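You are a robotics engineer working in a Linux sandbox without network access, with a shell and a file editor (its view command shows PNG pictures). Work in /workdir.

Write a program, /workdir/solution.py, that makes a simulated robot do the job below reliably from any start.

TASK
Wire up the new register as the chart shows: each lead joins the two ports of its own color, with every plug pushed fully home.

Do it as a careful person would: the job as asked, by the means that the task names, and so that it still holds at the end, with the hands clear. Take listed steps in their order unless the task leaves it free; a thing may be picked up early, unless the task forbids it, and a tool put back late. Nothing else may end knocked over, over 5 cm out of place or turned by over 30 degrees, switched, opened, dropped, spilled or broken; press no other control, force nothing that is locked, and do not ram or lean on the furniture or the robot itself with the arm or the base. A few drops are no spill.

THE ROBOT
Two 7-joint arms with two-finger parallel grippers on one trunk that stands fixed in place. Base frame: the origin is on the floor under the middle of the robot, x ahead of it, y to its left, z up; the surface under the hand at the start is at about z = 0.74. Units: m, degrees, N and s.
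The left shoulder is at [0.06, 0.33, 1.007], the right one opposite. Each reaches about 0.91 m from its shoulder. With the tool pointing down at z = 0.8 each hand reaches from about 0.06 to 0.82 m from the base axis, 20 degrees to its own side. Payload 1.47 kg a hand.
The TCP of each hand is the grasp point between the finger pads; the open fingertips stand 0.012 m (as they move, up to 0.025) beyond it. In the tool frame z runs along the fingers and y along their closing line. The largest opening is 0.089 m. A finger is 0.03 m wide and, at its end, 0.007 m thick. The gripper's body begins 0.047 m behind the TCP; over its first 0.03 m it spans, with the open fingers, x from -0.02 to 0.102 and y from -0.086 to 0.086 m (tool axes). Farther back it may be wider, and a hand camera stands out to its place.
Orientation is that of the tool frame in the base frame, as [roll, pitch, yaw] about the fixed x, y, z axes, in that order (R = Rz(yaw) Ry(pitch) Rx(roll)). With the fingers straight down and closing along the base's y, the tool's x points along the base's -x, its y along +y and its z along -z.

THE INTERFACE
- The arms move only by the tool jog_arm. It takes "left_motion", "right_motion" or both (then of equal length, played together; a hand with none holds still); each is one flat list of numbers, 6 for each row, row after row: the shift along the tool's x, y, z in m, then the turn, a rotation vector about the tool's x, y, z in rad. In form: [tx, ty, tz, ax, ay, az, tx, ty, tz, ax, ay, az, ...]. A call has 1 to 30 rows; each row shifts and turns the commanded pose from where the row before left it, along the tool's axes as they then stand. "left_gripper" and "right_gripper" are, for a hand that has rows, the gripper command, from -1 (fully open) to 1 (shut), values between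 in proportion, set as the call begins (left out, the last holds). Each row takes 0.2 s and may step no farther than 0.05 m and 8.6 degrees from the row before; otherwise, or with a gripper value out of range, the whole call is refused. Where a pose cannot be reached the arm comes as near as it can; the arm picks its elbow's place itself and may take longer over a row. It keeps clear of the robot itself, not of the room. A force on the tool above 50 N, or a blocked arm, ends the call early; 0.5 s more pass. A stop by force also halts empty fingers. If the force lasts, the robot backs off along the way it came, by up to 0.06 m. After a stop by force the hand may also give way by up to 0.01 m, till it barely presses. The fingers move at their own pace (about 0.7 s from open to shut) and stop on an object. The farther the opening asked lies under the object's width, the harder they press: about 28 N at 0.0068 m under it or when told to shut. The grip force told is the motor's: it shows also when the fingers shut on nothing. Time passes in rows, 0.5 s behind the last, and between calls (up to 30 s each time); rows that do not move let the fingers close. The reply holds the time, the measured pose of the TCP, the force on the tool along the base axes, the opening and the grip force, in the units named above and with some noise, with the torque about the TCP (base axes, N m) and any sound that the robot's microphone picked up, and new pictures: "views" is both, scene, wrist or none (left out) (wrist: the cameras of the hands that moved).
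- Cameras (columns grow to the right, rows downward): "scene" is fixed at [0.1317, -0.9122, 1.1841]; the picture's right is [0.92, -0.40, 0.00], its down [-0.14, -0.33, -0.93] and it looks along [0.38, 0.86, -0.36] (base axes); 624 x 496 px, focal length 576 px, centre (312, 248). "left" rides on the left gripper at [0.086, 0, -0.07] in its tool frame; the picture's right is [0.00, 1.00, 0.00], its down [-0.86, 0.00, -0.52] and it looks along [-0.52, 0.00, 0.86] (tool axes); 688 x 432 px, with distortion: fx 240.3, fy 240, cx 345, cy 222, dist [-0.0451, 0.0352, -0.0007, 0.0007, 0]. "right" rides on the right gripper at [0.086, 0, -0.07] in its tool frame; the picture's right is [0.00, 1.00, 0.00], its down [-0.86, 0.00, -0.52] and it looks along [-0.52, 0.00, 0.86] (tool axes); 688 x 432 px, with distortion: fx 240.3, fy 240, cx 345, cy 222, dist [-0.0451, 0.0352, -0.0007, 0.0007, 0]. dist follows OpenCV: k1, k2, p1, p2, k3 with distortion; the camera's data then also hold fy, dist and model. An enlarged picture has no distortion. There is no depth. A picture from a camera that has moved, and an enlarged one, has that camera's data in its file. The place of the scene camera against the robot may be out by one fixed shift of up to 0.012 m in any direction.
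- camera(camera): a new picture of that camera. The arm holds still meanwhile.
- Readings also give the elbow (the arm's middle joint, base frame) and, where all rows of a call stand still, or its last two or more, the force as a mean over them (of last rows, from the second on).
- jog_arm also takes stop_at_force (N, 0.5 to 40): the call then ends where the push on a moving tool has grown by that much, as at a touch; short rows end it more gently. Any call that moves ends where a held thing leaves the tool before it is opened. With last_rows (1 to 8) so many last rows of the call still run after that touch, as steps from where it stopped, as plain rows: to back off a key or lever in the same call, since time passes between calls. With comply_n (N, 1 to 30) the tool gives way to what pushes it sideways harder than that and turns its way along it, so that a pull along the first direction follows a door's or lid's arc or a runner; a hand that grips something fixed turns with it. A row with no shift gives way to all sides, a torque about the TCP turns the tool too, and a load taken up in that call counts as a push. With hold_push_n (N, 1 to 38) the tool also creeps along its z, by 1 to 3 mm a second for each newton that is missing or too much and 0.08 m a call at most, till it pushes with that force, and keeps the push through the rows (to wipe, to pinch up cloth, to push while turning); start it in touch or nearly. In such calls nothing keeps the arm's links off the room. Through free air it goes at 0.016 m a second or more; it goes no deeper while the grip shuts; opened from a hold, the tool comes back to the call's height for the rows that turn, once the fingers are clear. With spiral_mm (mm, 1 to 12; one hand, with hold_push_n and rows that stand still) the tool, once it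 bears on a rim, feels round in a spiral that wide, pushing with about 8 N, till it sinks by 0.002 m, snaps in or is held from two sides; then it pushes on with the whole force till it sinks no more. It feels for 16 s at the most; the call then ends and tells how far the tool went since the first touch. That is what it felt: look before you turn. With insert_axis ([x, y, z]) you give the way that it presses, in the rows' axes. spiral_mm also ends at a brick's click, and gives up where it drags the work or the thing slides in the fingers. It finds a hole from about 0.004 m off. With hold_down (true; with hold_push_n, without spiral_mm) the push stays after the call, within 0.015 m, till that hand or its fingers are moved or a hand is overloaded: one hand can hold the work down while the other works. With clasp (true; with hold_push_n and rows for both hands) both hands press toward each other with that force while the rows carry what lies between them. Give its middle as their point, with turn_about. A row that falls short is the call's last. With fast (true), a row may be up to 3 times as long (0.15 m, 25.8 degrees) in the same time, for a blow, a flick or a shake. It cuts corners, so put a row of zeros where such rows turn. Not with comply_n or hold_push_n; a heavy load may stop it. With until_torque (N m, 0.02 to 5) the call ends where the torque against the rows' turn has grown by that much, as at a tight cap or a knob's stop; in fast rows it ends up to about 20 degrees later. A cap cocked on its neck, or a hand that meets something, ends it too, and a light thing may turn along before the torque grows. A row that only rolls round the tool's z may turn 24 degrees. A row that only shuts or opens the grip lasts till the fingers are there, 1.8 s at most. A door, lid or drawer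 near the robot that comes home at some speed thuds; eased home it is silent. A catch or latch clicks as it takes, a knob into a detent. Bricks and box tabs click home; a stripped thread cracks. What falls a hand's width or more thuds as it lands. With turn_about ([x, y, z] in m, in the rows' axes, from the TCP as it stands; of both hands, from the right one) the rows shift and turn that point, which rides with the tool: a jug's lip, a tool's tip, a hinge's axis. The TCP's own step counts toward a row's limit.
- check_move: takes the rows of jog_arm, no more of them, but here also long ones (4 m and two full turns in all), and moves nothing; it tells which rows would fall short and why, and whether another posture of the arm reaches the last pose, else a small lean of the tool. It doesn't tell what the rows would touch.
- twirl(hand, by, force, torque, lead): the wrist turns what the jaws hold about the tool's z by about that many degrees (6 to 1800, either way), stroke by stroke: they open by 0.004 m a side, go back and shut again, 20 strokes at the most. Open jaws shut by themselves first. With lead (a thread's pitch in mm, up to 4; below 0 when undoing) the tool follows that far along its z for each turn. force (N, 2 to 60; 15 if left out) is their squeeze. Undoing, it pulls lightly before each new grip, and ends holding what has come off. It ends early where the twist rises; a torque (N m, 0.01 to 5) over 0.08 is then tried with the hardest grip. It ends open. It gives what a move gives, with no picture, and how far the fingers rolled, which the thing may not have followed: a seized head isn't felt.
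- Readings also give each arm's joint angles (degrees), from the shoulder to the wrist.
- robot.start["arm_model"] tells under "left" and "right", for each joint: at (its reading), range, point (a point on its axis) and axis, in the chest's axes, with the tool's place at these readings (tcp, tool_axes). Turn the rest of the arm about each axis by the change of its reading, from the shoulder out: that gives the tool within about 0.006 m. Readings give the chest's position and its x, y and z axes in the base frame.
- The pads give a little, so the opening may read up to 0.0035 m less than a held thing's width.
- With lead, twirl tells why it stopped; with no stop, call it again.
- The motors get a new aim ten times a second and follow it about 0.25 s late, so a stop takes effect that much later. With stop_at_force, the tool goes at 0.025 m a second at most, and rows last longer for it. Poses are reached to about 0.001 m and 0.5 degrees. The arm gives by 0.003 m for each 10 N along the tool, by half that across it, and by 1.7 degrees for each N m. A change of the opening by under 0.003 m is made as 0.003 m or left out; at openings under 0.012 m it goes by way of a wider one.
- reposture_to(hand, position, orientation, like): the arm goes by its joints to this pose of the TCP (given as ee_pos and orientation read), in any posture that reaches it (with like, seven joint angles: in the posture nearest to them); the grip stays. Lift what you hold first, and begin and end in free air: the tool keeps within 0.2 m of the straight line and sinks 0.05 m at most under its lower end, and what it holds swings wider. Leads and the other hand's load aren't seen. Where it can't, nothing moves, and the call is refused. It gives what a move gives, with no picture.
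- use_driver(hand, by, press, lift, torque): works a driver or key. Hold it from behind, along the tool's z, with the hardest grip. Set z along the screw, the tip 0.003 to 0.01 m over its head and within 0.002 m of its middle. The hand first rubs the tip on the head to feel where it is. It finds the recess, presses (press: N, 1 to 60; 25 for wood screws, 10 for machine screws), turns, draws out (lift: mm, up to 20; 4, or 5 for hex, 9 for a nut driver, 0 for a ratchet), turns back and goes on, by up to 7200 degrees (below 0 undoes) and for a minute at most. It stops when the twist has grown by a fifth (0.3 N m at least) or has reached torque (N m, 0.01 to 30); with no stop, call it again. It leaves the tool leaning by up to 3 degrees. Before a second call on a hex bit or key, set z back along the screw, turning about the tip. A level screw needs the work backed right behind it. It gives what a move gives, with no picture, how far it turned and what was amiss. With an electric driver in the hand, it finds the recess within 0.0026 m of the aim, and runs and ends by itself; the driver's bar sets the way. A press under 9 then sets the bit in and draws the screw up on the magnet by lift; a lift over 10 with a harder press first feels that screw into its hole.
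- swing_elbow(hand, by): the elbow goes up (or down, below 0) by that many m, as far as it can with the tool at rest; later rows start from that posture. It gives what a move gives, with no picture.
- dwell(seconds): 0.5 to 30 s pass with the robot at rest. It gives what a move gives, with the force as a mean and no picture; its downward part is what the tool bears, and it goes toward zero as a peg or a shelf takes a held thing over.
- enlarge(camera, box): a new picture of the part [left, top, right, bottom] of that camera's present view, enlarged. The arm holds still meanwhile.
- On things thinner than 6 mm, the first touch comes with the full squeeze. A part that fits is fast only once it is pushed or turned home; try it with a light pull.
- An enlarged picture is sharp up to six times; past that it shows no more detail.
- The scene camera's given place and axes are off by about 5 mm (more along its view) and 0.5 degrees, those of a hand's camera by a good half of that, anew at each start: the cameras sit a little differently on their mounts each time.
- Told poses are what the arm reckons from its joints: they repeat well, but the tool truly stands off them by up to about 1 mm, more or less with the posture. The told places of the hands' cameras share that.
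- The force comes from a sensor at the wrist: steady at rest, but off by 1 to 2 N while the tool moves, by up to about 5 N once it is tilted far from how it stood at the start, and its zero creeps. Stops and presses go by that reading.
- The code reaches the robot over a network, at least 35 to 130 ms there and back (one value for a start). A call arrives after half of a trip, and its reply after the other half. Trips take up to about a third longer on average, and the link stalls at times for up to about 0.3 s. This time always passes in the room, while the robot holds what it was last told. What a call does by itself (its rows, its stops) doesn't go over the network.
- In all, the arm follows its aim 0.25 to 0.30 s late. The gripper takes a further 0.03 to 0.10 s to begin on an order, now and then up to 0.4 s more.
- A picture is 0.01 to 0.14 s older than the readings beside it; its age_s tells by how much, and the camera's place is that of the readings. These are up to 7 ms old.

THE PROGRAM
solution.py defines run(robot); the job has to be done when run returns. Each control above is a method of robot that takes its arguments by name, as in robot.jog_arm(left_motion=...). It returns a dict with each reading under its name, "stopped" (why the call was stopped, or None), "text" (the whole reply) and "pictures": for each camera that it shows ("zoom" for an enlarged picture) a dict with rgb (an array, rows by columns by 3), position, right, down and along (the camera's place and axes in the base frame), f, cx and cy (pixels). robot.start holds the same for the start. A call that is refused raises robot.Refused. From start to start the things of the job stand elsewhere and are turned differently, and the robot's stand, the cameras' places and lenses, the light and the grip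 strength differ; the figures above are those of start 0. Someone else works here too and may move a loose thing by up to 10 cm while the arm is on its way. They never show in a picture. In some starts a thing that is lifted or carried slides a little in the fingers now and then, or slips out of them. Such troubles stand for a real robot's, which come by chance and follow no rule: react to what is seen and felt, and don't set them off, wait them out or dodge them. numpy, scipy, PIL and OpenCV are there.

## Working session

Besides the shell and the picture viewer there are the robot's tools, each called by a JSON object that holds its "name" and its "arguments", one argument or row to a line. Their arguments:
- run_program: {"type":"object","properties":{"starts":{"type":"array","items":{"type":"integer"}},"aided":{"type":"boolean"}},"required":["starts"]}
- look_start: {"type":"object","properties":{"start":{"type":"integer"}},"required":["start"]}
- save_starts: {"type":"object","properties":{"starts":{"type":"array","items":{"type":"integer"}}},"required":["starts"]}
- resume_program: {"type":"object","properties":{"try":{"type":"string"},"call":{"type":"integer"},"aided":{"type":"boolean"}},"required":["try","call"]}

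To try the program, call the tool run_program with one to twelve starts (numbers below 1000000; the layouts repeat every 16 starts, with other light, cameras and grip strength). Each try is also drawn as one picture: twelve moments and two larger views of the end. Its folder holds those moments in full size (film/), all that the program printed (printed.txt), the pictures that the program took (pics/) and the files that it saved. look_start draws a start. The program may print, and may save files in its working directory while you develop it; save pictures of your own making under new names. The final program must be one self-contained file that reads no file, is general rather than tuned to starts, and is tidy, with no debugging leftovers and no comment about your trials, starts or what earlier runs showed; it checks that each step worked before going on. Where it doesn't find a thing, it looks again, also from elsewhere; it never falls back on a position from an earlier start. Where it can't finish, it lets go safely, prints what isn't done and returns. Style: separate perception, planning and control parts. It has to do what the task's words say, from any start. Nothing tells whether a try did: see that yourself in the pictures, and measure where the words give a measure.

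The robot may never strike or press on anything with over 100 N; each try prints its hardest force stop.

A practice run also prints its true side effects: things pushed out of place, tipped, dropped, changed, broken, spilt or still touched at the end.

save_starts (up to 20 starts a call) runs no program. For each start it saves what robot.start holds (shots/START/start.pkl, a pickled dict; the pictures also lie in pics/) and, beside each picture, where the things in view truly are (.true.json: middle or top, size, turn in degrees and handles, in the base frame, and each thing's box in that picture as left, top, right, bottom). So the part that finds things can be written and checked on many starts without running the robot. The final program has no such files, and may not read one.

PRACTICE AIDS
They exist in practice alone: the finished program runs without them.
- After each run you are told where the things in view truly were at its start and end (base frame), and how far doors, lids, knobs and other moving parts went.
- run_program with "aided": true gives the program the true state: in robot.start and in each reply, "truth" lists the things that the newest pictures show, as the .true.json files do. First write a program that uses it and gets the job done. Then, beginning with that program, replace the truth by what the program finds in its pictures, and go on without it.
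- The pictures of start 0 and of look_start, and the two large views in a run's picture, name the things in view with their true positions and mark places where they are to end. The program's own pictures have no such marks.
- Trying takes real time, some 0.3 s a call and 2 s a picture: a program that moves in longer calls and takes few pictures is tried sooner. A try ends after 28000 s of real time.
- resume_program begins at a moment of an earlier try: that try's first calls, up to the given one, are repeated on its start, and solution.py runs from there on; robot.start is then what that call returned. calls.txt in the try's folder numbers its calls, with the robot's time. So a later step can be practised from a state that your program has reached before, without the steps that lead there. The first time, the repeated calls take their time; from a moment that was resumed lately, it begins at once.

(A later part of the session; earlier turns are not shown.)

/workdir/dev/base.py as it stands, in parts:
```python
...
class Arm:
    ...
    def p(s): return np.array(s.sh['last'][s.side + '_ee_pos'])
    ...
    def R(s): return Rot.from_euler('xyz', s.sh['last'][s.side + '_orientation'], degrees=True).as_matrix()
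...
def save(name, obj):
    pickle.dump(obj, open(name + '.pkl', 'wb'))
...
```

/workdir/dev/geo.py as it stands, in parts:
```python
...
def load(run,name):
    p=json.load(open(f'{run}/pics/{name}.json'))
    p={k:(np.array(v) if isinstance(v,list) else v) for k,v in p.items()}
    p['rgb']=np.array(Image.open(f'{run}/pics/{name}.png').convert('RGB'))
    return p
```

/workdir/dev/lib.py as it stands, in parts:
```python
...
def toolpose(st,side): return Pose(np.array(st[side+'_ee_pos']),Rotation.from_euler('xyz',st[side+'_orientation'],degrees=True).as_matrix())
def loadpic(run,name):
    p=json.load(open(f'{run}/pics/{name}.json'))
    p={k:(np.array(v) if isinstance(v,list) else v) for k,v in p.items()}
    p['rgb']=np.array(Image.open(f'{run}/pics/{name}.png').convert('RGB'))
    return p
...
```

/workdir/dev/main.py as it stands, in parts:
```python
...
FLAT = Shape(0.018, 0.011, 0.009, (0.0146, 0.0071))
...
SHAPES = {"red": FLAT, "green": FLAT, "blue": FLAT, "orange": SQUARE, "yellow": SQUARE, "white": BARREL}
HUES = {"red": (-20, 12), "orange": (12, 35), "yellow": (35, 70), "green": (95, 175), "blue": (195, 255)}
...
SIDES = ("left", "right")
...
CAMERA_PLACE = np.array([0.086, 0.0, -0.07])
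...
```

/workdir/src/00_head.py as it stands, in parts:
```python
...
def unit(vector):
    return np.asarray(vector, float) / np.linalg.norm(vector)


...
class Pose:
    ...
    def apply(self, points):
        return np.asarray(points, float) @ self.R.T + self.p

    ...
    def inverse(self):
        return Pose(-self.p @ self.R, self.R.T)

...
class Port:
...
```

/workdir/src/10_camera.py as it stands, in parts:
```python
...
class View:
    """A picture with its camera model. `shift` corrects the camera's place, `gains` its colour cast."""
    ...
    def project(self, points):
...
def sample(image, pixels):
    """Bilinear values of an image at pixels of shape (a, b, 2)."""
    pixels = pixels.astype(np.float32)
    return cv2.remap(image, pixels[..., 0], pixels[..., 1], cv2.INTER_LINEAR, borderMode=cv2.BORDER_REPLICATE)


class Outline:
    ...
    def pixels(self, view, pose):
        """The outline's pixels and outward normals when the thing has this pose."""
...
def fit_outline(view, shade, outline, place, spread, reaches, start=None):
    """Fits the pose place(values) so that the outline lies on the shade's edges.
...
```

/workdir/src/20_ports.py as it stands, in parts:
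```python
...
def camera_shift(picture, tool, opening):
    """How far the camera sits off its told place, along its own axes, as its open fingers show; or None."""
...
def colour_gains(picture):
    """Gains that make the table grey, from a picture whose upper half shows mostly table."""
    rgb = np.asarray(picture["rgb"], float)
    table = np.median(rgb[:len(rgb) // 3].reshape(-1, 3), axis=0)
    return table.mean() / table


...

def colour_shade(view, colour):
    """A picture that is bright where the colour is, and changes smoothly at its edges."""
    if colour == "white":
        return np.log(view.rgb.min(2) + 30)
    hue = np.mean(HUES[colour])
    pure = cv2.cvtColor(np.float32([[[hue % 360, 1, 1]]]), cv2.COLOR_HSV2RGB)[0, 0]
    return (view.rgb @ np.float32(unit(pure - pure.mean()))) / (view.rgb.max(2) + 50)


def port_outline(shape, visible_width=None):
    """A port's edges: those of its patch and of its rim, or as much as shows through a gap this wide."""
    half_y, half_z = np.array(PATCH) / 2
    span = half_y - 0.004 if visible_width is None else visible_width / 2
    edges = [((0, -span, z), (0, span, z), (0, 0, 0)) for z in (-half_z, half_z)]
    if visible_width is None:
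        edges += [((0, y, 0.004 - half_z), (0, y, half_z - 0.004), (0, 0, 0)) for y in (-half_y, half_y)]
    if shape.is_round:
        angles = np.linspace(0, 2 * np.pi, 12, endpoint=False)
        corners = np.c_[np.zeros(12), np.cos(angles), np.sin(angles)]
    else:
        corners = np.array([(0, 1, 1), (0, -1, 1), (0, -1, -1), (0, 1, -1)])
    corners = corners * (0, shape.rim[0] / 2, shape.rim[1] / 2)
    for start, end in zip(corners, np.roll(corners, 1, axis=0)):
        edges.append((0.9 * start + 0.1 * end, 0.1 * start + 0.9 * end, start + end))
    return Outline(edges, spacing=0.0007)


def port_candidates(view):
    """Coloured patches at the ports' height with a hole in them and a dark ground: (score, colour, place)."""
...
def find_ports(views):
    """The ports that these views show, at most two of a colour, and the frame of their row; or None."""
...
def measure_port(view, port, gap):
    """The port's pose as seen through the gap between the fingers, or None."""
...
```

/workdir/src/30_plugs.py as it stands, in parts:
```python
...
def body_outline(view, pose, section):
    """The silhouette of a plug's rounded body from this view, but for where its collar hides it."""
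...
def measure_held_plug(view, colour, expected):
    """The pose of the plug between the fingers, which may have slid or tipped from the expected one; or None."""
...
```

```bash
cd /workdir; cat dev/lib.py dev/base.py dev/geo.py dev/mont.py; cat /tmp/t.py
```

```text
import glob, pickle, json, time, sys, types
_src=''.join(open(f).read() for f in sorted(glob.glob('/workdir/src/*.py')))
open('/workdir/dev/main.py','w').write(_src)
sys.path.insert(0,'/workdir/dev')
from main import *
import main
from PIL import Image
def toolpose(st,side): return Pose(np.array(st[side+'_ee_pos']),Rotation.from_euler('xyz',st[side+'_orientation'],degrees=True).as_matrix())
def loadpic(run,name):
    p=json.load(open(f'{run}/pics/{name}.json'))
    p={k:(np.array(v) if isinstance(v,list) else v) for k,v in p.items()}
    p['rgb']=np.array(Image.open(f'{run}/pics/{name}.png').convert('RGB'))
    return p
def mapimage(tables):
    ims=[]
    for t in tables:
        cells=grid(np.arange(0,TABLE_DEPTH+0.02,t.CELL),np.arange(0,1.2,t.CELL))
        P=t.frame.apply(cells); ims.append((sample(t.view.rgb,t.view.project(P)),np.linalg.norm(P-t.view.origin,axis=2)+10*~t.view.shows(t.view.project(P)),t.masks['white']))
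    k=np.argmin([i[1] for i in ims],0)
    im=np.choose(k[...,None],[i[0] for i in ims]); w=np.choose(k,[i[2] for i in ims])
    im=np.clip(im*130/np.median(im),0,255); im[w>0.5]=(255,255,255)
    return np.ascontiguousarray(im.astype('u1'))
def drawplugs(im,t,plugs):
    for p in plugs:
        c=lambda P:(t.frame.local(P)[...,1::-1]/t.CELL).round().astype(np.int32)
        w=p.section[0]/2
        cv2.polylines(im,[c(p.pose.apply([[-.016,-w,0],[.016,-w,0],[.028,0,0],[.016,w,0],[-.016,w,0]]))],True,(0,255,255) if p.on_side else (255,0,255),1)
        if p.cable is not None:
            for q in c(p.cable): cv2.circle(im,tuple(q),1,(0,0,0),-1)
    return im
import pickle, time
import numpy as np
from scipy.spatial.transform import Rotation as Rot

def Rz(d): return Rot.from_euler('z', d, degrees=True).as_matrix()
def Ry(d): return Rot.from_euler('y', d, degrees=True).as_matrix()
def Rx(d): return Rot.from_euler('x', d, degrees=True).as_matrix()
DOWN = np.diag([-1., 1., -1.])

class Arm:
    def __init__(s, robot, side, shared):
        s.r, s.side, s.sh = robot, side, shared
    @property
    def p(s): return np.array(s.sh['last'][s.side + '_ee_pos'])
    @property
    def R(s): return Rot.from_euler('xyz', s.sh['last'][s.side + '_orientation'], degrees=True).as_matrix()
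    def rows(s, p, R, step=0.045, turn=8.0, p0=None, R0=None):
        p0 = s.p if p0 is None else p0; R0 = s.R if R0 is None else R0
        rv = Rot.from_matrix(R0.T @ R).as_rotvec()
        n = int(max(1, np.ceil(np.linalg.norm(p - p0) / step), np.ceil(np.degrees(np.linalg.norm(rv)) / turn)))
        out = []
        for k in range(n):
            Rk = R0 @ Rot.from_rotvec(rv * k / n).as_matrix()
            out.append(np.r_[Rk.T @ (p - p0) / n, rv / n])
        return out
    def jog(s, rows, grip=None, **kw):
        for k in range(0, len(rows), 30):
            a = {s.side + '_motion': [float(v) for v in np.ravel(rows[k:k + 30])]}
            if grip is not None: a[s.side + '_gripper'] = grip
            s.sh['last'] = r = s.r.jog_arm(**a, **kw)
            if r["stopped"]: LOG("STOPPED", r["stopped"]); break
        return r
    def go(s, p, R=None, grip=None, step=0.045, **kw):
        R = s.R if R is None else R
        r = s.jog(s.rows(np.array(p, float), R, step), grip, **kw)
        LOG(s.side, "go", np.round(p, 4), '->', s.p, 'rot err', round(np.degrees(np.linalg.norm(Rot.from_matrix(s.R.T @ R).as_rotvec())), 2), 'F', r[s.side + '_wrist_force'], 'w', r[s.side + '_gripper_width'], 't', r['clock'], r[s.side + '_joint angles'])
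        return r
def save(name, obj):
    pickle.dump(obj, open(name + '.pkl', 'wb'))
def LOG(*a):
    with open('log.txt', 'a') as f: print(*a, file=f)
def G(w): return 1 - 2 * w / 0.089
import pickle, numpy as np, cv2, json
from PIL import Image
def proj(p,P):
    d=np.asarray(P,float)-p['position']; x=d@p['right']; y=d@p['down']; z=d@p['along']
    x=x/z; y=y/z
    if 'dist' in p:
        k1,k2,p1,p2,k3=p['dist']; r2=x*x+y*y; g=1+k1*r2+k2*r2*r2+k3*r2**3
        x,y=x*g+2*p1*x*y+p2*(r2+2*x*x), y*g+p1*(r2+2*y*y)+2*p2*x*y
    return np.stack([p['cx']+p['f']*x, p['cy']+p.get('fy',p['f'])*y],-1)
def ray(p,uv):
    uv=np.asarray(uv,float).reshape(-1,1,2)
    K=np.array([[p['f'],0,p['cx']],[0,p.get('fy',p['f']),p['cy']],[0,0,1]])
    n=cv2.undistortPointsIter(uv,K,np.array(p.get('dist',np.zeros(5)),float),None,None,(3,50,1e-9)).reshape(-1,2)
    d=n[:,:1]*p['right']+n[:,1:]*p['down']+p['along']
    return d/np.linalg.norm(d,axis=1,keepdims=True)
def tri(obs):
    A=np.zeros((3,3)); b=np.zeros(3)
    for p,uv in obs:
        d=ray(p,uv)[0]; M=np.eye(3)-np.outer(d,d); A+=M; b+=M@p['position']
    X=np.linalg.solve(A,b)
    return X,[np.round(proj(p,X)-uv,1) for p,uv in obs]
def rect(p,o,a,b,na,nb):
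    P=np.asarray(o)+np.arange(nb)[:,None,None]*np.asarray(b)+np.arange(na)[None,:,None]*np.asarray(a)
    uv=proj(p,P).astype('f4')
    return cv2.remap(p['rgb'],uv[...,0],uv[...,1],cv2.INTER_CUBIC)
def load(run,name):
    p=json.load(open(f'{run}/pics/{name}.json'))
    p={k:(np.array(v) if isinstance(v,list) else v) for k,v in p.items()}
    p['rgb']=np.array(Image.open(f'{run}/pics/{name}.png').convert('RGB'))
    return p
import sys
from PIL import Image, ImageDraw
# usage: mont.py out cols scale files...
out, cols, sc = sys.argv[1], int(sys.argv[2]), float(sys.argv[3])
ims=[Image.open(f).convert('RGB') for f in sys.argv[4:]]
ims=[im.resize((int(im.width*sc),int(im.height*sc)),Image.LANCZOS) for im in ims]
w=max(i.width for i in ims); h=max(i.height for i in ims)
M=Image.new('RGB',(cols*w,((len(ims)+cols-1)//cols)*h))
for k,(im,f) in enumerate(zip(ims,sys.argv[4:])):
    ImageDraw.Draw(im).text((3,3),f.split('/')[-1],fill=(255,0,255))
    M.paste(im,((k%cols)*w,(k//cols)*h))
M.save(out)
import sys; sys.path.insert(0,'dev')
from lib import *
ims=[]
for s in (0,1,3,4,6,10,11,13):
    d=pickle.load(open(f'runs/007_start{s}/data.pkl','rb')); t0=time.time()
    sh={c:camera_shift(d['calib'+c]['pic'],toolpose(d['calib'+c]['state'],c),0.0888) for c in SIDES}
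    g={c:colour_gains(d['calib'+c]['pic']) for c in SIDES}
    t1=time.time()
    ports,row=find_ports([View(d['survey'+c]['pic'],sh[c],g[c]) for c in SIDES]); t2=time.time()
    print(s,[None if v is None else np.round(v*1000,1) for v in sh.values()],np.round(row.p,4),round(row.yaw,2),' '.join(f'{p.colour[0]}{(p.pose.p[1]-row.p[1])*1000:.0f}' for p in sorted(ports,key=lambda p:p.pose.p[1])))
    T=[TableMap(View(d['over'+c]['pic'],sh[c],g[c]),row,ports) for c in SIDES]
    pl=loose_plugs(T,ports); t3=time.time()
    tr=[t for c in SIDES for t in d['over'+c]['truth'] if 'plug' in t['name']]
    out=[]
    for p in pl:
        mid=p.pose.ahead((SHAPES[p.colour].tip-0.01)/2).p
        c=[t for t in tr if t['name'].startswith(p.colour)]
        if c: t=min(c,key=lambda t:np.linalg.norm(t['centre']-mid)); e=(mid-t['centre'])*1000; out.append(f"{p.colour[0]}{p.score:.2f}({e[0]:.0f},{e[1]:.0f},{wrap(p.pose.yaw-t['yaw']-90):.0f})")
        else: out.append(f'{p.colour[0]}{p.score:.2f}')
    print('   ',len(pl),*out,f't {t1-t0:.1f} {t2-t1:.1f} {t3-t2:.1f}')
    ims.append(drawplugs(mapimage(T),T[0],pl)[::-1,::-1][:,130:1070])
Image.fromarray(np.vstack([np.hstack(ims[2*i:2*i+2]) for i in range(4)])).save('/tmp/a.png')
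```

```bash
cd /workdir; cat > /tmp/t2.py <<'E'
import sys; sys.path.insert(0,'dev')
from lib import *
ims=[]
for s in (0,1,3,4):
    d=pickle.load(open(f'runs/007_start{s}/data.pkl','rb')); t0=time.time()
    sh={c:camera_shift(d['calib'+c]['pic'],toolpose(d['calib'+c]['state'],c),0.0888) for c in SIDES}
    g={c:colour_gains(d['calib'+c]['pic']) for c in SIDES}
    V=[View(d['survey'+c]['pic'],sh[c],g[c]) for c in SIDES]
    ports,row=find_ports(V)
    for v in V:
        P=np.stack(np.meshgrid([0],np.arange(0.5,-0.5,-0.0007),np.arange(0.07,0.0,-0.0007),indexing='ij'),-1)[0].transpose(1,0,2)
        im=sample(v.rgb,v.project(row.apply(P))); ims.append(np.clip(im,0,255).astype('u1'))
        print(s,[(c,round(sc,2),np.round(p[:2],3).tolist()) for sc,c,p in port_candidates(v)])
Image.fromarray(np.vstack(ims)).save('/tmp/a.png')
E
python /tmp/t2.py
```

```text
0 [('red', np.float32(0.51), [0.596, -0.076]), ('red', np.float32(0.52), [0.598, 0.116]), ('red', np.float32(0.27), [0.798, -0.532]), ('green', np.float32(0.58), [0.6, -0.31]), ('green', np.float32(0.64), [0.602, -0.128]), ('blue', np.float32(0.5), [0.596, -0.034]), ('blue', np.float32(0.53), [0.598, 0.232]), ('blue', np.float32(0.29), [0.716, 0.032]), ('orange', np.float32(0.57), [0.602, -0.172]), ('yellow', np.float32(0.65), [0.602, -0.216]), ('white', np.float32(0.77), [0.602, 0.006]), ('white', np.float32(0.86), [0.602, 0.324]), ('white', np.float32(0.28), [0.772, -0.364])]
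0 [('red', np.float32(0.51), [0.592, -0.082]), ('red', np.float32(0.45), [0.592, 0.11]), ('green', np.float32(0.72), [0.598, -0.304]), ('green', np.float32(0.64), [0.598, -0.122]), ('blue', np.float32(0.49), [0.592, -0.04]), ('orange', np.float32(0.58), [0.598, -0.414]), ('orange', np.float32(0.61), [0.598, -0.166]), ('yellow', np.float32(0.59), [0.598, -0.518]), ('yellow', np.float32(0.82), [0.598, -0.21]), ('white', np.float32(0.7), [0.596, 0.008])]
1 [('red', np.float32(0.63), [0.602, -0.082]), ('red', np.float32(0.7), [0.602, 0.116]), ('red', np.float32(0.29), [0.808, -0.538]), ('green', np.float32(0.91), [0.602, -0.126]), ('green', np.float32(0.75), [0.604, -0.314]), ('blue', np.float32(0.61), [0.602, -0.038]), ('blue', np.float32(0.75), [0.602, 0.234]), ('orange', np.float32(0.83), [0.602, -0.17]), ('yellow', np.float32(0.86), [0.602, -0.214]), ('white', np.float32(0.91), [0.602, 0.006]), ('white', np.float32(0.96), [0.602, 0.324]), ('white', np.float32(0.31), [0.774, -0.364])]
1 [('red', np.float32(0.52), [0.598, -0.082]), ('red', np.float32(0.49), [0.598, 0.112]), ('green', np.float32(0.77), [0.6, -0.306]), ('green', np.float32(0.76), [0.602, -0.122]), ('blue', np.float32(0.49), [0.598, -0.038]), ('orange', np.float32(0.75), [0.6, -0.416]), ('orange', np.float32(0.77), [0.602, -0.166]), ('yellow', np.float32(0.83), [0.598, -0.522]), ('yellow', np.float32(0.88), [0.6, -0.212]), ('white', np.float32(0.87), [0.602, 0.01])]
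3 [('red', np.float32(0.5), [0.694, -0.172]), ('red', np.float32(0.48), [0.702, 0.016]), ('green', np.float32(0.64), [0.7, -0.406]), ('green', np.float32(0.74), [0.7, -0.222]), ('blue', np.float32(0.5), [0.694, 0.136]), ('blue', np.float32(0.46), [0.696, -0.132]), ('orange', np.float32(0.65), [0.7, -0.266]), ('yellow', np.float32(0.7), [0.7, -0.312]), ('white', np.float32(0.84), [0.7, -0.09]), ('white', np.float32(0.93), [0.7, 0.224])]
3 [('red', np.float32(0.5), [0.694, 0.012]), ('red', np.float32(0.57), [0.698, -0.18]), ('green', np.float32(0.86), [0.7, -0.406]), ('green', np.float32(0.79), [0.702, -0.222]), ('blue', np.float32(0.48), [0.694, -0.138]), ('blue', np.float32(0.47), [0.694, 0.126]), ('orange', np.float32(0.75), [0.698, -0.516]), ('orange', np.float32(0.91), [0.698, -0.268]), ('yellow', np.float32(0.88), [0.698, -0.62]), ('yellow', np.float32(0.9), [0.698, -0.312]), ('white', np.float32(0.92), [0.7, -0.092]), ('white', np.float32(0.93), [0.702, 0.226])]
4 [('red', np.float32(0.51), [0.598, -0.074]), ('red', np.float32(0.53), [0.598, 0.12]), ('red', np.float32(0.26), [0.818, -0.556]), ('green', np.float32(0.55), [0.6, -0.304]), ('green', np.float32(0.63), [0.602, -0.124]), ('blue', np.float32(0.48), [0.598, -0.032]), ('blue', np.float32(0.52), [0.598, 0.234]), ('orange', np.float32(0.65), [0.602, -0.168]), ('yellow', np.float32(0.71), [0.602, -0.212]), ('white', np.float32(0.79), [0.602, 0.01]), ('white', np.float32(0.87), [0.604, 0.326]), ('white', np.float32(0.31), [0.77, -0.356])]
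4 [('red', np.float32(0.52), [0.594, 0.11]), ('red', np.float32(0.55), [0.596, -0.082]), ('green', np.float32(0.82), [0.598, -0.306]), ('green', np.float32(0.82), [0.598, -0.124]), ('blue', np.float32(0.5), [0.594, -0.04]), ('blue', np.float32(0.52), [0.594, 0.22]), ('orange', np.float32(0.91), [0.598, -0.168]), ('orange', np.float32(0.85), [0.6, -0.416]), ('yellow', np.float32(0.86), [0.6, -0.522]), ('yellow', np.float32(0.91), [0.6, -0.212]), ('white', np.float32(0.93), [0.598, 0.008])]
```

View /tmp/a.png

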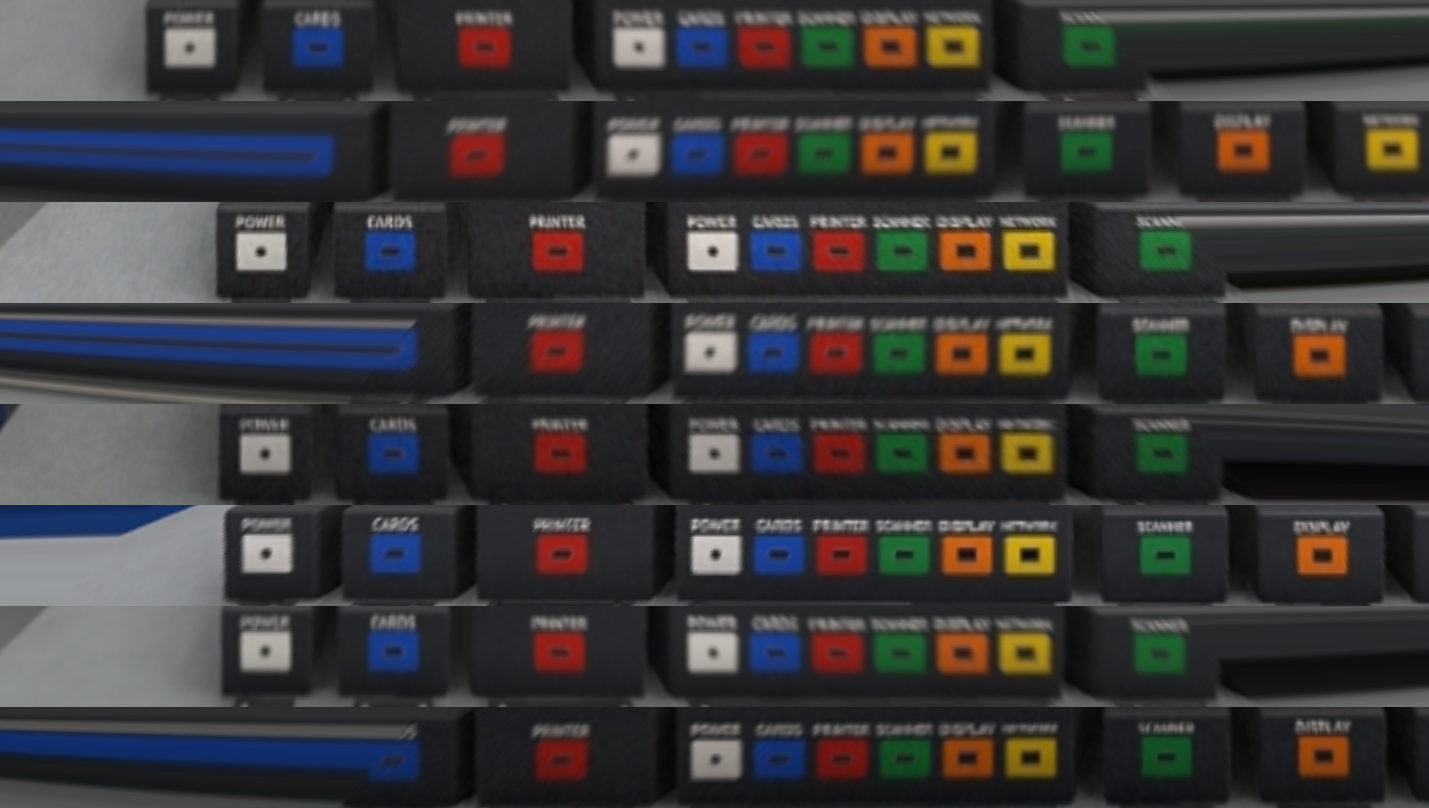

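```bash
cd /workdir; cat > /tmp/t2.py <<'E'
import sys; sys.path.insert(0,'dev')
from lib import *
def lin(view,colour):
    if colour=='white': return view.rgb.min(2)
    hue = np.mean(HUES[colour])
    pure = cv2.cvtColor(np.float32([[[hue % 360, 1, 1]]]), cv2.COLOR_HSV2RGB)[0, 0]
    return view.rgb @ np.float32(unit(pure - pure.mean()))
for s in (0,3):
    d=pickle.load(open(f'runs/007_start{s}/data.pkl','rb')); t0=time.time()
    sh={c:camera_shift(d['calib'+c]['pic'],toolpose(d['calib'+c]['state'],c),0.0888) for c in SIDES}
    g={c:colour_gains(d['calib'+c]['pic']) for c in SIDES}
    V=[View(d['survey'+c]['pic'],sh[c],g[c]) for c in SIDES]
    for view in V:
        print('view',view.origin.round(3))
        for score,colour,place in port_candidates(view):
            o=[]
            for sd in (colour_shade(view, colour),lin(view,colour)):
                shift, found = fit_outline(view, sd, port_outline(SHAPES[colour]), lambda values: Pose(place + values), (0.006, 0.006, 0.0003), (3, 2, 2))
                o.append(((place+shift)[:2].round(4),found[:4].round(1)))
            print(colour,round(score,2),*o[0],*o[1])
E
python /tmp/t2.py
```

```text
view [0.301 0.222 1.047]
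red 0.51 [ 0.5996 -0.0769] [1. 0. 0. 1.] [ 0.6012 -0.0816] [1. 1. 1. 1.]
red 0.52 [0.6005 0.1143] [1. 1. 1. 0.] [0.6018 0.1155] [1. 1. 1. 1.]
red 0.27 [ 0.7913 -0.5206] [1.  0.  0.1 1. ] [ 0.7909 -0.5204] [1.  0.  0.1 1. ]
green 0.58 [ 0.6007 -0.3123] [1. 1. 1. 0.] [ 0.6017 -0.3124] [1. 1. 1. 1.]
green 0.64 [ 0.6012 -0.1291] [1. 1. 1. 0.] [ 0.6013 -0.1263] [1. 1. 1. 1.]
blue 0.5 [ 0.6003 -0.0355] [1. 1. 0. 1.] [ 0.6013 -0.0374] [1. 1. 1. 1.]
blue 0.53 [0.6007 0.2318] [1. 1. 1. 0.] [0.6021 0.2331] [1. 1. 1. 1.]
blue 0.29 [0.7218 0.0298] [1.  0.  0.5 0.8] [0.7252 0.0263] [1.  0.  0.  0.9]
orange 0.57 [ 0.603  -0.1744] [0. 1. 1. 0.] [ 0.6014 -0.1709] [1. 1. 1. 1.]
yellow 0.65 [ 0.5986 -0.2138] [1. 0. 1. 0.] [ 0.6016 -0.2159] [1. 1. 1. 1.]
white 0.77 [0.6005 0.0074] [1. 1. 1. 1.] [0.6011 0.0071] [1. 1. 1. 1.]
white 0.86 [0.6014 0.3234] [1. 1. 1. 1.] [0.6017 0.3233] [1. 1. 1. 1.]
white 0.28 [ 0.7715 -0.3644] [0.9 0.  1.  0. ] [ 0.7722 -0.3646] [0.8 0.  1.  0. ]
view [ 0.296 -0.322  1.052]
red 0.51 [ 0.5959 -0.0765] [1. 1. 0. 1.] [ 0.597  -0.0785] [1. 1. 1. 1.]
red 0.45 [0.5946 0.1123] [1. 0. 1. 0.] [0.5964 0.1171] [1. 1. 1. 1.]
green 0.72 [ 0.598  -0.3039] [1.  1.  0.3 1. ] [ 0.5982 -0.3049] [1. 1. 1. 1.]
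green 0.64 [ 0.5979 -0.1243] [1. 1. 1. 0.] [ 0.5974 -0.1222] [1. 1. 1. 1.]
blue 0.49 [ 0.5958 -0.0335] [1. 1. 0. 1.] [ 0.5969 -0.0347] [1. 1. 1. 1.]
orange 0.58 [ 0.5988 -0.4126] [1. 1. 0. 1.] [ 0.5987 -0.4149] [1. 1. 1. 1.]
orange 0.61 [ 0.5989 -0.1669] [0. 1. 1. 0.] [ 0.5976 -0.1662] [1. 1. 1. 1.]
yellow 0.59 [ 0.5963 -0.5157] [1. 0. 0. 1.] [ 0.5993 -0.5198] [1. 1. 1. 1.]
yellow 0.82 [ 0.5982 -0.2123] [0. 1. 1. 0.] [ 0.5978 -0.2102] [1. 1. 1. 1.]
white 0.7 [0.5957 0.0089] [1. 1. 1. 1.] [0.5963 0.009 ] [1. 1. 1. 1.]
view [0.3   0.222 1.047]
red 0.5 [ 0.6989 -0.1752] [1. 1. 0. 1.] [ 0.7002 -0.1791] [1. 1. 1. 1.]
red 0.48 [0.6988 0.0188] [1. 1. 1. 1.] [0.7006 0.0169] [1. 1. 1. 1.]
green 0.64 [ 0.6996 -0.406 ] [1. 1. 1. 1.] [ 0.6999 -0.4058] [1. 1. 1. 1.]
green 0.74 [ 0.6997 -0.2247] [1. 1. 1. 0.] [ 0.7003 -0.2232] [1.  1.  1.  0.9]
blue 0.5 [0.6989 0.1335] [1. 1. 1. 1.] [0.7003 0.134 ] [1. 1. 1. 1.]
blue 0.46 [ 0.6994 -0.1327] [1. 1. 0. 1.] [ 0.7003 -0.1353] [1. 1. 1. 1.]
orange 0.65 [ 0.6973 -0.2608] [1.  0.1 0.  1. ] [ 0.7001 -0.2669] [1. 1. 1. 1.]
yellow 0.7 [ 0.6964 -0.3086] [1.  0.  1.  0.4] [ 0.7001 -0.3111] [1. 1. 1. 1.]
white 0.84 [ 0.6995 -0.0906] [1. 1. 1. 1.] [ 0.7001 -0.0909] [1. 1. 1. 1.]
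white 0.93 [0.6995 0.2241] [1. 1. 1. 1.] [0.6999 0.2241] [1. 1. 1. 1.]
view [ 0.299 -0.323  1.049]
red 0.5 [0.6989 0.0153] [1. 1. 1. 1.] [0.7006 0.0173] [1. 1. 1. 1.]
red 0.57 [ 0.6982 -0.1795] [1. 1. 1. 1.] [ 0.6997 -0.1792] [1. 1. 1. 1.]
green 0.86 [ 0.6977 -0.4051] [1. 1. 1. 1.] [ 0.699  -0.4061] [1. 1. 1. 1.]
green 0.79 [ 0.7002 -0.2209] [1. 1. 0. 1.] [ 0.6995 -0.2232] [1. 1. 1. 1.]
blue 0.48 [ 0.698  -0.1347] [1.  0.9 0.  1. ] [ 0.6998 -0.1353] [1. 1. 1. 1.]
blue 0.47 [0.699  0.1315] [1.  0.4 1.  1. ] [0.701  0.1347] [1. 1. 1. 1.]
orange 0.75 [ 0.6955 -0.5164] [1. 0. 1. 0.] [ 0.6984 -0.5159] [1. 1. 1. 1.]
orange 0.91 [ 0.6963 -0.2688] [1.  0.  1.  0.1] [ 0.6993 -0.2672] [1. 1. 1. 1.]
yellow 0.88 [ 0.695 -0.616] [1. 0. 0. 1.] [ 0.6981 -0.6206] [1. 1. 1. 1.]
yellow 0.9 [ 0.6959 -0.3134] [1. 0. 1. 0.] [ 0.6992 -0.3112] [1. 1. 1. 1.]
white 0.92 [ 0.6993 -0.0915] [1. 1. 1. 1.] [ 0.6996 -0.0913] [1. 1. 1. 1.]
white 0.93 [0.7009 0.2248] [1. 1. 1. 1.] [0.7013 0.2252] [1. 1. 1. 1.]
```

```bash
cd /workdir; python - <<'E'
import re
s=open('src/20_ports.py').read()
old=s[s.index('def colour_shade'):s.index('def port_outline')]
new='''def colour_shade(view, colour):
    """A picture that is bright where the colour is, and changes evenly across its blurred edges."""
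    if colour == "white":
        return view.rgb.min(2)
    pure = cv2.cvtColor(np.float32([[[np.mean(HUES[colour]) % 360, 1, 1]]]), cv2.COLOR_HSV2RGB)[0, 0]
    return view.rgb @ np.float32(unit(pure - pure.mean()))


'''
s=s.replace(old,new)
open('src/20_ports.py','w').write(s)
E
python /tmp/t.py
```

```text
0 [array([ 1.9, -3.4,  2.7]), array([-2.9, -1.9, -3.8])] [ 0.5996 -0.0982  0.74  ] -0.1 y-422 o-317 g-207 y-112 o-68 g-24 r20 b61 w105 r214 b331 w422
    12 r1.50(-3,6,1) r1.49(-4,5,1) g1.45(-2,-1,1) g1.44(-1,-0,0) b1.48(-2,-0,-2) b1.47(-1,1,-1) o1.38(0,-2,0) o1.37(0,-3,-0) y1.46 y1.42 w1.47(-1,-2,-1) w1.45(-1,-2,-3) t 0.2 1.1 4.4
1 [array([ 3.7, -3.1, -2.2]), array([-2.3, -0.9, -1.1])] [ 0.6016 -0.099   0.74  ] -0.12 y-423 o-318 g-208 y-112 o-72 g-27 r18 b62 w106 r215 b332 w423
    12 r1.49(-0,-1,-1) r1.47(0,-1,-1) g1.46(1,-1,-1) g1.44(0,-1,-2) b1.49(0,-1,-1) b1.38(-0,-1,-1) o1.39(0,-2,0) o1.37(1,-1,1) y1.47 y1.46 w1.43(1,-2,-1) w1.42(1,-1,1) t 0.2 1.1 4.1
3 [array([ 2.4, -3.3,  2.4]), array([-2.7, -1.6, -0.3])] [ 0.6998 -0.1977  0.74  ] -0.16 y-423 o-318 g-208 y-114 o-70 g-25 r18 b62 w106 r215 b332 w422
    12 r1.48(-0,3,-0) r1.47(0,0,-1) g1.48(-0,-1,0) g1.47(-0,-1,-1) b1.45(0,-1,-1) b1.42(-0,-1,-1) o1.29(-1,0,1) o1.27(-0,-0,-1) y1.49 y1.49 w1.44(1,1,1) w1.40(2,6,1) t 0.2 1.1 5.5
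4 [array([0.9, 1.8, 1.6]), array([ 3.2, -0.7, -4.4])] [ 0.6001 -0.0982  0.74  ] -0.05 y-424 o-318 g-208 y-113 o-69 g-26 r18 b62 w105 r216 b327 w424
    12 r1.47(1,2,-1) r1.47(1,1,1) g1.49(-1,-2,2) g1.45(-1,-2,1) b1.49(-1,-1,-0) b1.49(-1,-1,0) o1.39(1,0,0) o1.38(-1,-1,-2) y1.48 y1.45 w1.34(1,0,-75) w1.31(0,1,123) t 0.2 1.1 3.8
6 [array([-1.4, -2.8, -0.1]), array([ 0.1, -1. ,  1.3])] [ 0.6969 -0.0476  0.74  ] 0.25 y-422 o-316 g-206 y-111 o-67 g-24 r20 b64 w108 r216 b333 w422
    12 r1.50(-1,0,-0) r1.49(-1,0,-1) g1.45(-2,-1,0) g1.45(-1,-1,-1) b1.37(-2,-0,-1) b1.32(-2,-0,1) o1.28(-0,0,1) o1.25(-1,1,1) y1.45 y1.39 w1.49(-1,-0,-0) w1.49(-1,-0,-0) t 0.2 1.0 5.5
10 [array([ 0.8, -2.6, -1.3]), array([ 0.1, -4.6, -1.2])] [ 0.6528 -0.1988  0.74  ] 0.18 y-426 o-320 g-208 y-112 o-68 g-24 r21 b65 w110 r215 b332 w426
    12 r1.49(2,2,2) r1.48(2,4,0) g1.48(3,-1,0) g1.46(3,-1,-1) b1.46(3,-0,-1) b1.45(3,-2,-0) o1.30(3,1,-2) o1.23(0,-1,1) y1.49 y1.48 w1.47(2,-0,-0) w1.44(3,0,-2) t 0.2 1.0 5.1
11 [array([ 0.7,  3.7, -4.5]), array([ 0.3, -1.4, -4.7])] [ 0.5489 -0.0491  0.74  ] 0.06 y-423 o-317 g-207 y-112 o-68 g-24 r19 b63 w107 r215 b333 w423
    11 r1.49(-3,-2,-1) g1.47(-1,-2,0) g1.47(-1,-1,-1) b1.50(-1,-1,-0) b1.49(-0,-1,-0) o1.47(-2,-1,-1) o1.47(-1,-1,0) y1.49 y1.44 w1.41(-2,-1,-2) w1.39(-2,-1,-2) t 0.2 1.1 2.7
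13 [array([ 1.5,  3. , -0.1]), array([-0.7,  0.2,  1.9])] [0.5502 0.0013 0.74  ] 0.25 y-423 o-317 g-207 y-111 o-66 g-22 r22 b65 w108 r216 b333 w423
    11 r1.50(-3,0,0) r1.21(-3,0,-0) g1.46(2,-1,-1) g1.45(-3,-1,-0) b1.49(2,-0,1) b1.47(2,0,1) o1.44(-3,-0,-2) o1.42(-2,-0,-2) y1.15 w1.43(-3,0,-2) w1.43(-2,-0,-2) t 0.2 1.3 3.5
```

View /tmp/a.png

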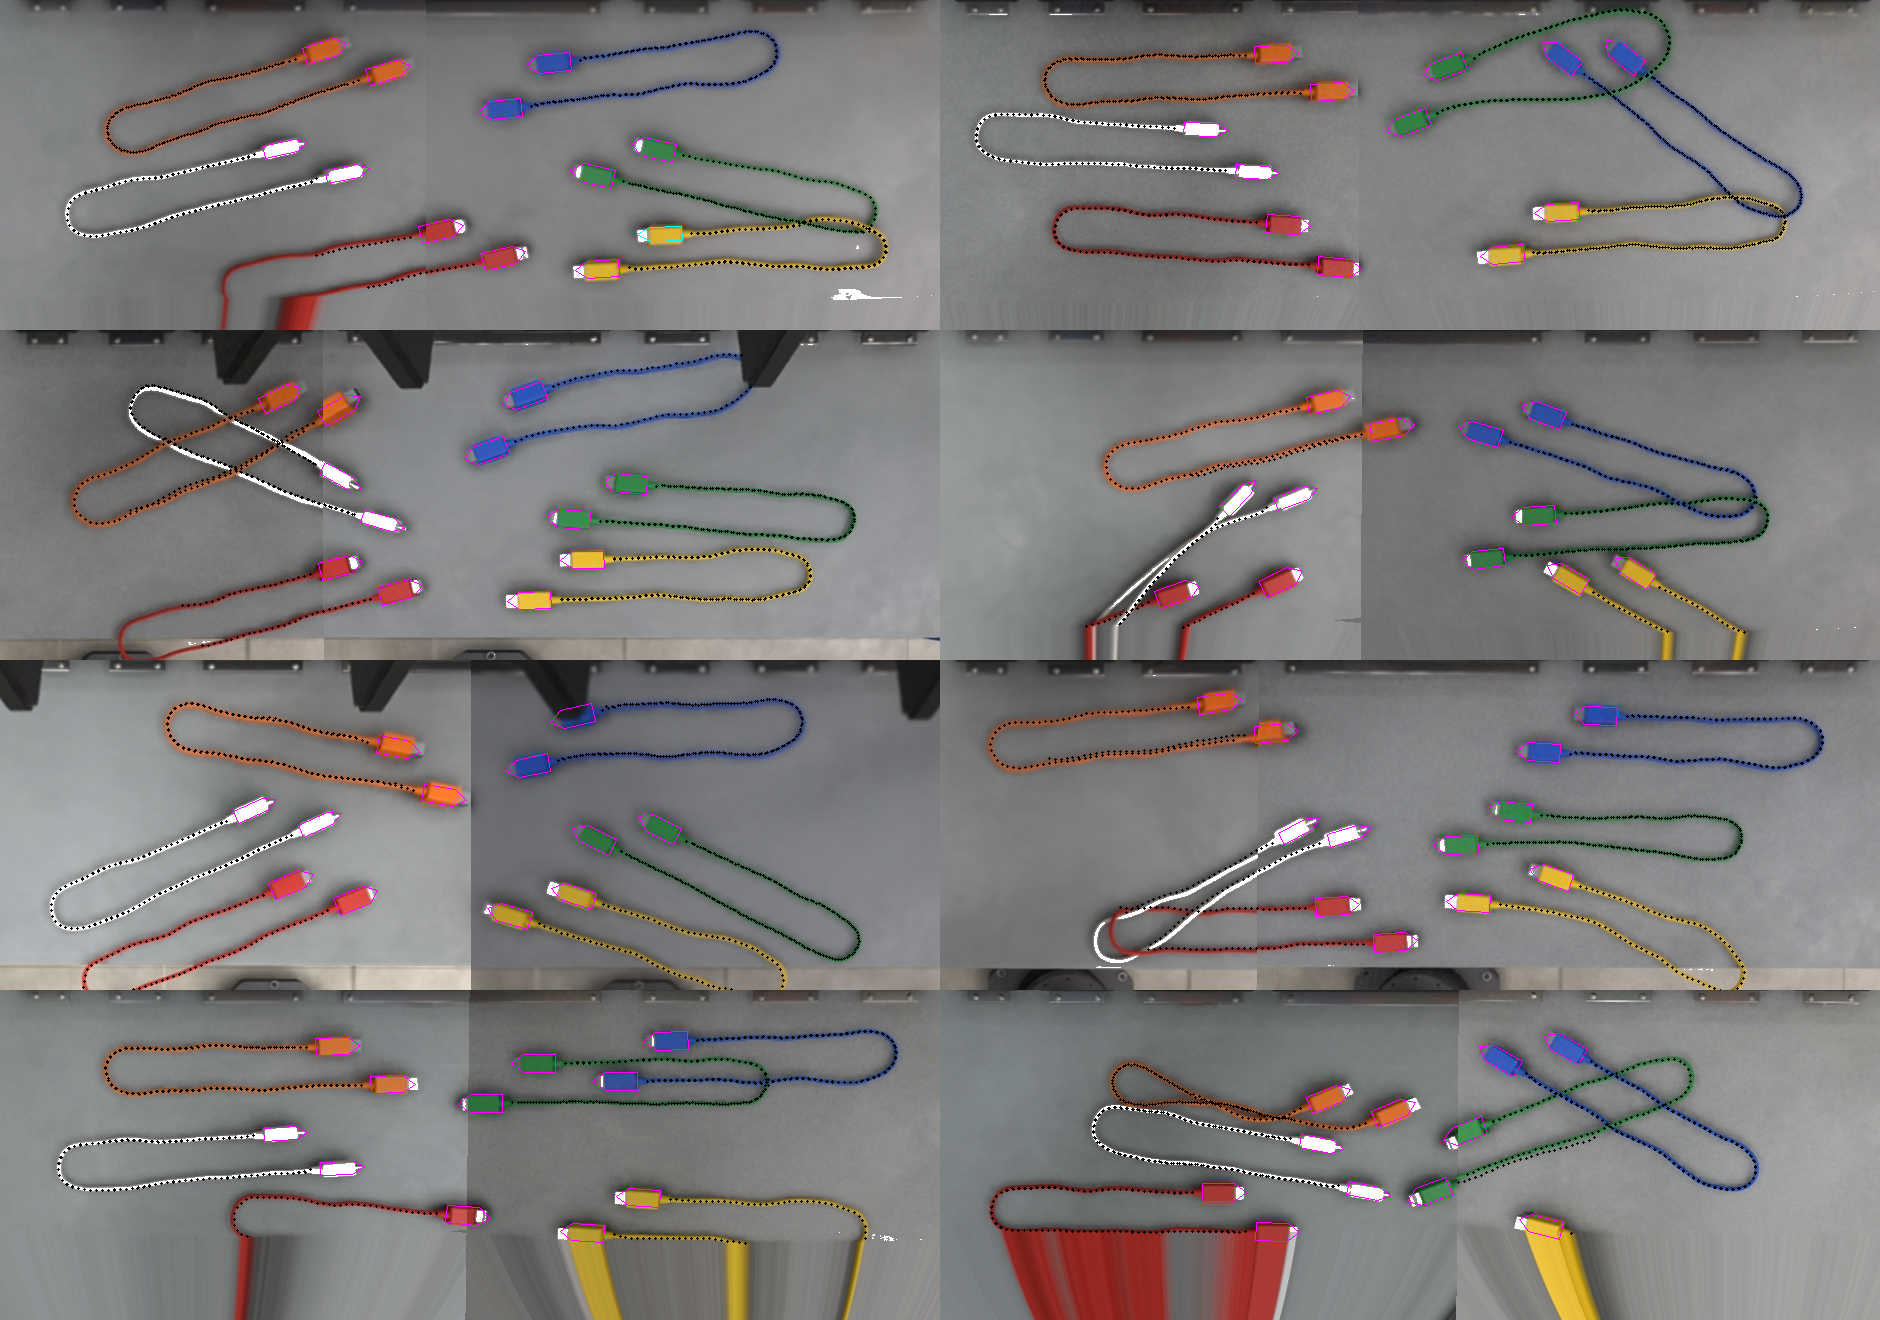

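```bash
cd /workdir; ls runs/003_start0/pics | grep zoom.png; cat runs/003_start0/pics/040_zoom.json; cat start0/pics/000_right.json; cat > /tmp/t3.py <<'E'
import sys; sys.path.insert(0,'dev')
from lib import *
CAM=np.array([[0,1,0],[-0.8571673,0,-0.5150381],[-0.5150381,0,0.8571673]])
def tool_from(p):
    A=np.array([p['right'],p['down'],p['along']]); R=A.T@CAM
    return Pose(p['position']-R@CAMERA_PLACE,R)
sh=np.array([-2.9,-1.9,-3.8])/1000
d=pickle.load(open('runs/007_start0/data.pkl','rb')); g=colour_gains(d['calibright']['pic'])
ims=[]
for run,ns in (('003',(38,40,46)),('004',(51,55,80,83,103)),('005',(74,84,111,123)),('006',(56,))):
    for n in ns:
        try: p=loadpic(f'runs/{run}_start0',f'{n:03d}_zoom')
        except Exception as e: print(run,n,e); continue
        v=View(p,sh,g); T=tool_from(p)
        exp=T@Pose(np.array([0,0,0.0209]),np.diag([-1.,1,-1]))
        t0=time.time()
        pl=measure_held_plug(v,'red',exp)
        port=Port('red',Pose(np.array([0.6,-0.079,0.775])))
        po=measure_port(v,port,0.018)
        im=p['rgb'].copy()
        s=f'{run} {n} T {T.p.round(4)}'
        if pl:
            r=exp.inverse()@pl; s+=f' plug {(r.p*1000).round(1)} {Rotation.from_matrix(r.R).as_euler("xyz",degrees=True).round(1)}'
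            for q in body_outline(v,pl,(0.018,0.011)).pixels(v,pl)[0]: cv2.circle(im,tuple(q.round().astype(int)),1,(0,255,255),-1)
        if po:
            s+=f' port {po.p.round(4)}'
            for q in port_outline(FLAT,0.014).pixels(v,po)[0]: cv2.circle(im,tuple(q.round().astype(int)),1,(0,255,0),-1)
        print(s,round(time.time()-t0,2),p['rgb'].shape,round(p['f']))
        ims.append(cv2.resize(im,(516,324)))
while len(ims)%3: ims.append(ims[0]*0)
Image.fromarray(np.vstack([np.hstack(ims[3*i:3*i+3]) for i in range(len(ims)//3)])).save('/tmp/a.png')
E
python /tmp/t3.py
```

```text
032_zoom.png
034_zoom.png
038_zoom.png
040_zoom.png
046_zoom.png
{"position": [0.3247, -0.0432, 0.8909], "right": [0.9776, 0.2103, -0.0005], "down": [0.1799, -0.8347, 0.5206], "along": [0.109, -0.509, -0.8538], "f": 1430.1, "cx": 347.1, "cy": 72.5, "age_s": 0.038}{"position": [0.3039, -0.2494, 1.1264], "right": [0.0008, 1.0, -0.0029], "down": [0.8557, 0.0009, 0.5175], "along": [0.5175, -0.0029, -0.8557], "f": 240.3, "cx": 345.0, "cy": 222.0, "fy": 240.0, "dist": [-0.0451, 0.0352, -0.0007, 0.0007, 0], "model": "radial", "age_s": 0.023}003 38 T [ 0.3433 -0.1284  0.7676] plug [ 5.4 -0.3 -3. ] [-0.  -4.8 -0.3] 0.14 (433, 688, 3) 1430
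003 40 T [ 0.3428 -0.1277  0.8215] plug [ 5.5 -0.3 -3.2] [ 0.  -3.2 -0.3] 0.13 (433, 688, 3) 1430
003 46 T [ 0.5559 -0.0759  0.7961] plug [ 5.2 -0.3 -2.4] [-0.  -7.3 -0.2] 0.13 (433, 688, 3) 1430
004 51 T [ 0.5556 -0.076   0.796 ] plug [ 9.1  0.2 -6.5] [ 0.  -3.7 -0.3] port [ 0.599  -0.078   0.7762] 0.14 (433, 688, 3) 1419
004 55 T [ 0.5721 -0.0712  0.7955] 0.14 (433, 688, 3) 1419
004 80 T [ 0.5688 -0.075   0.7968] 0.12 (433, 688, 3) 1419
004 83 T [ 0.572  -0.0752  0.7958] 0.12 (433, 688, 3) 1419
004 103 T [ 0.5731 -0.0747  0.7947] 0.13 (433, 688, 3) 1419
005 74 T [ 0.5702 -0.0775  0.7971] port [ 0.598  -0.0781  0.7771] 0.14 (433, 688, 3) 1419
005 84 T [ 0.574  -0.0779  0.798 ] 0.14 (433, 688, 3) 1419
005 111 T [ 0.5841 -0.0777  0.7959] 0.13 (433, 688, 3) 1419
005 123 T [ 0.5841 -0.0776  0.7953] 0.14 (433, 688, 3) 1419
006 56 T [ 0.5821 -0.0779  0.799 ] 0.13 (433, 688, 3) 1419
```

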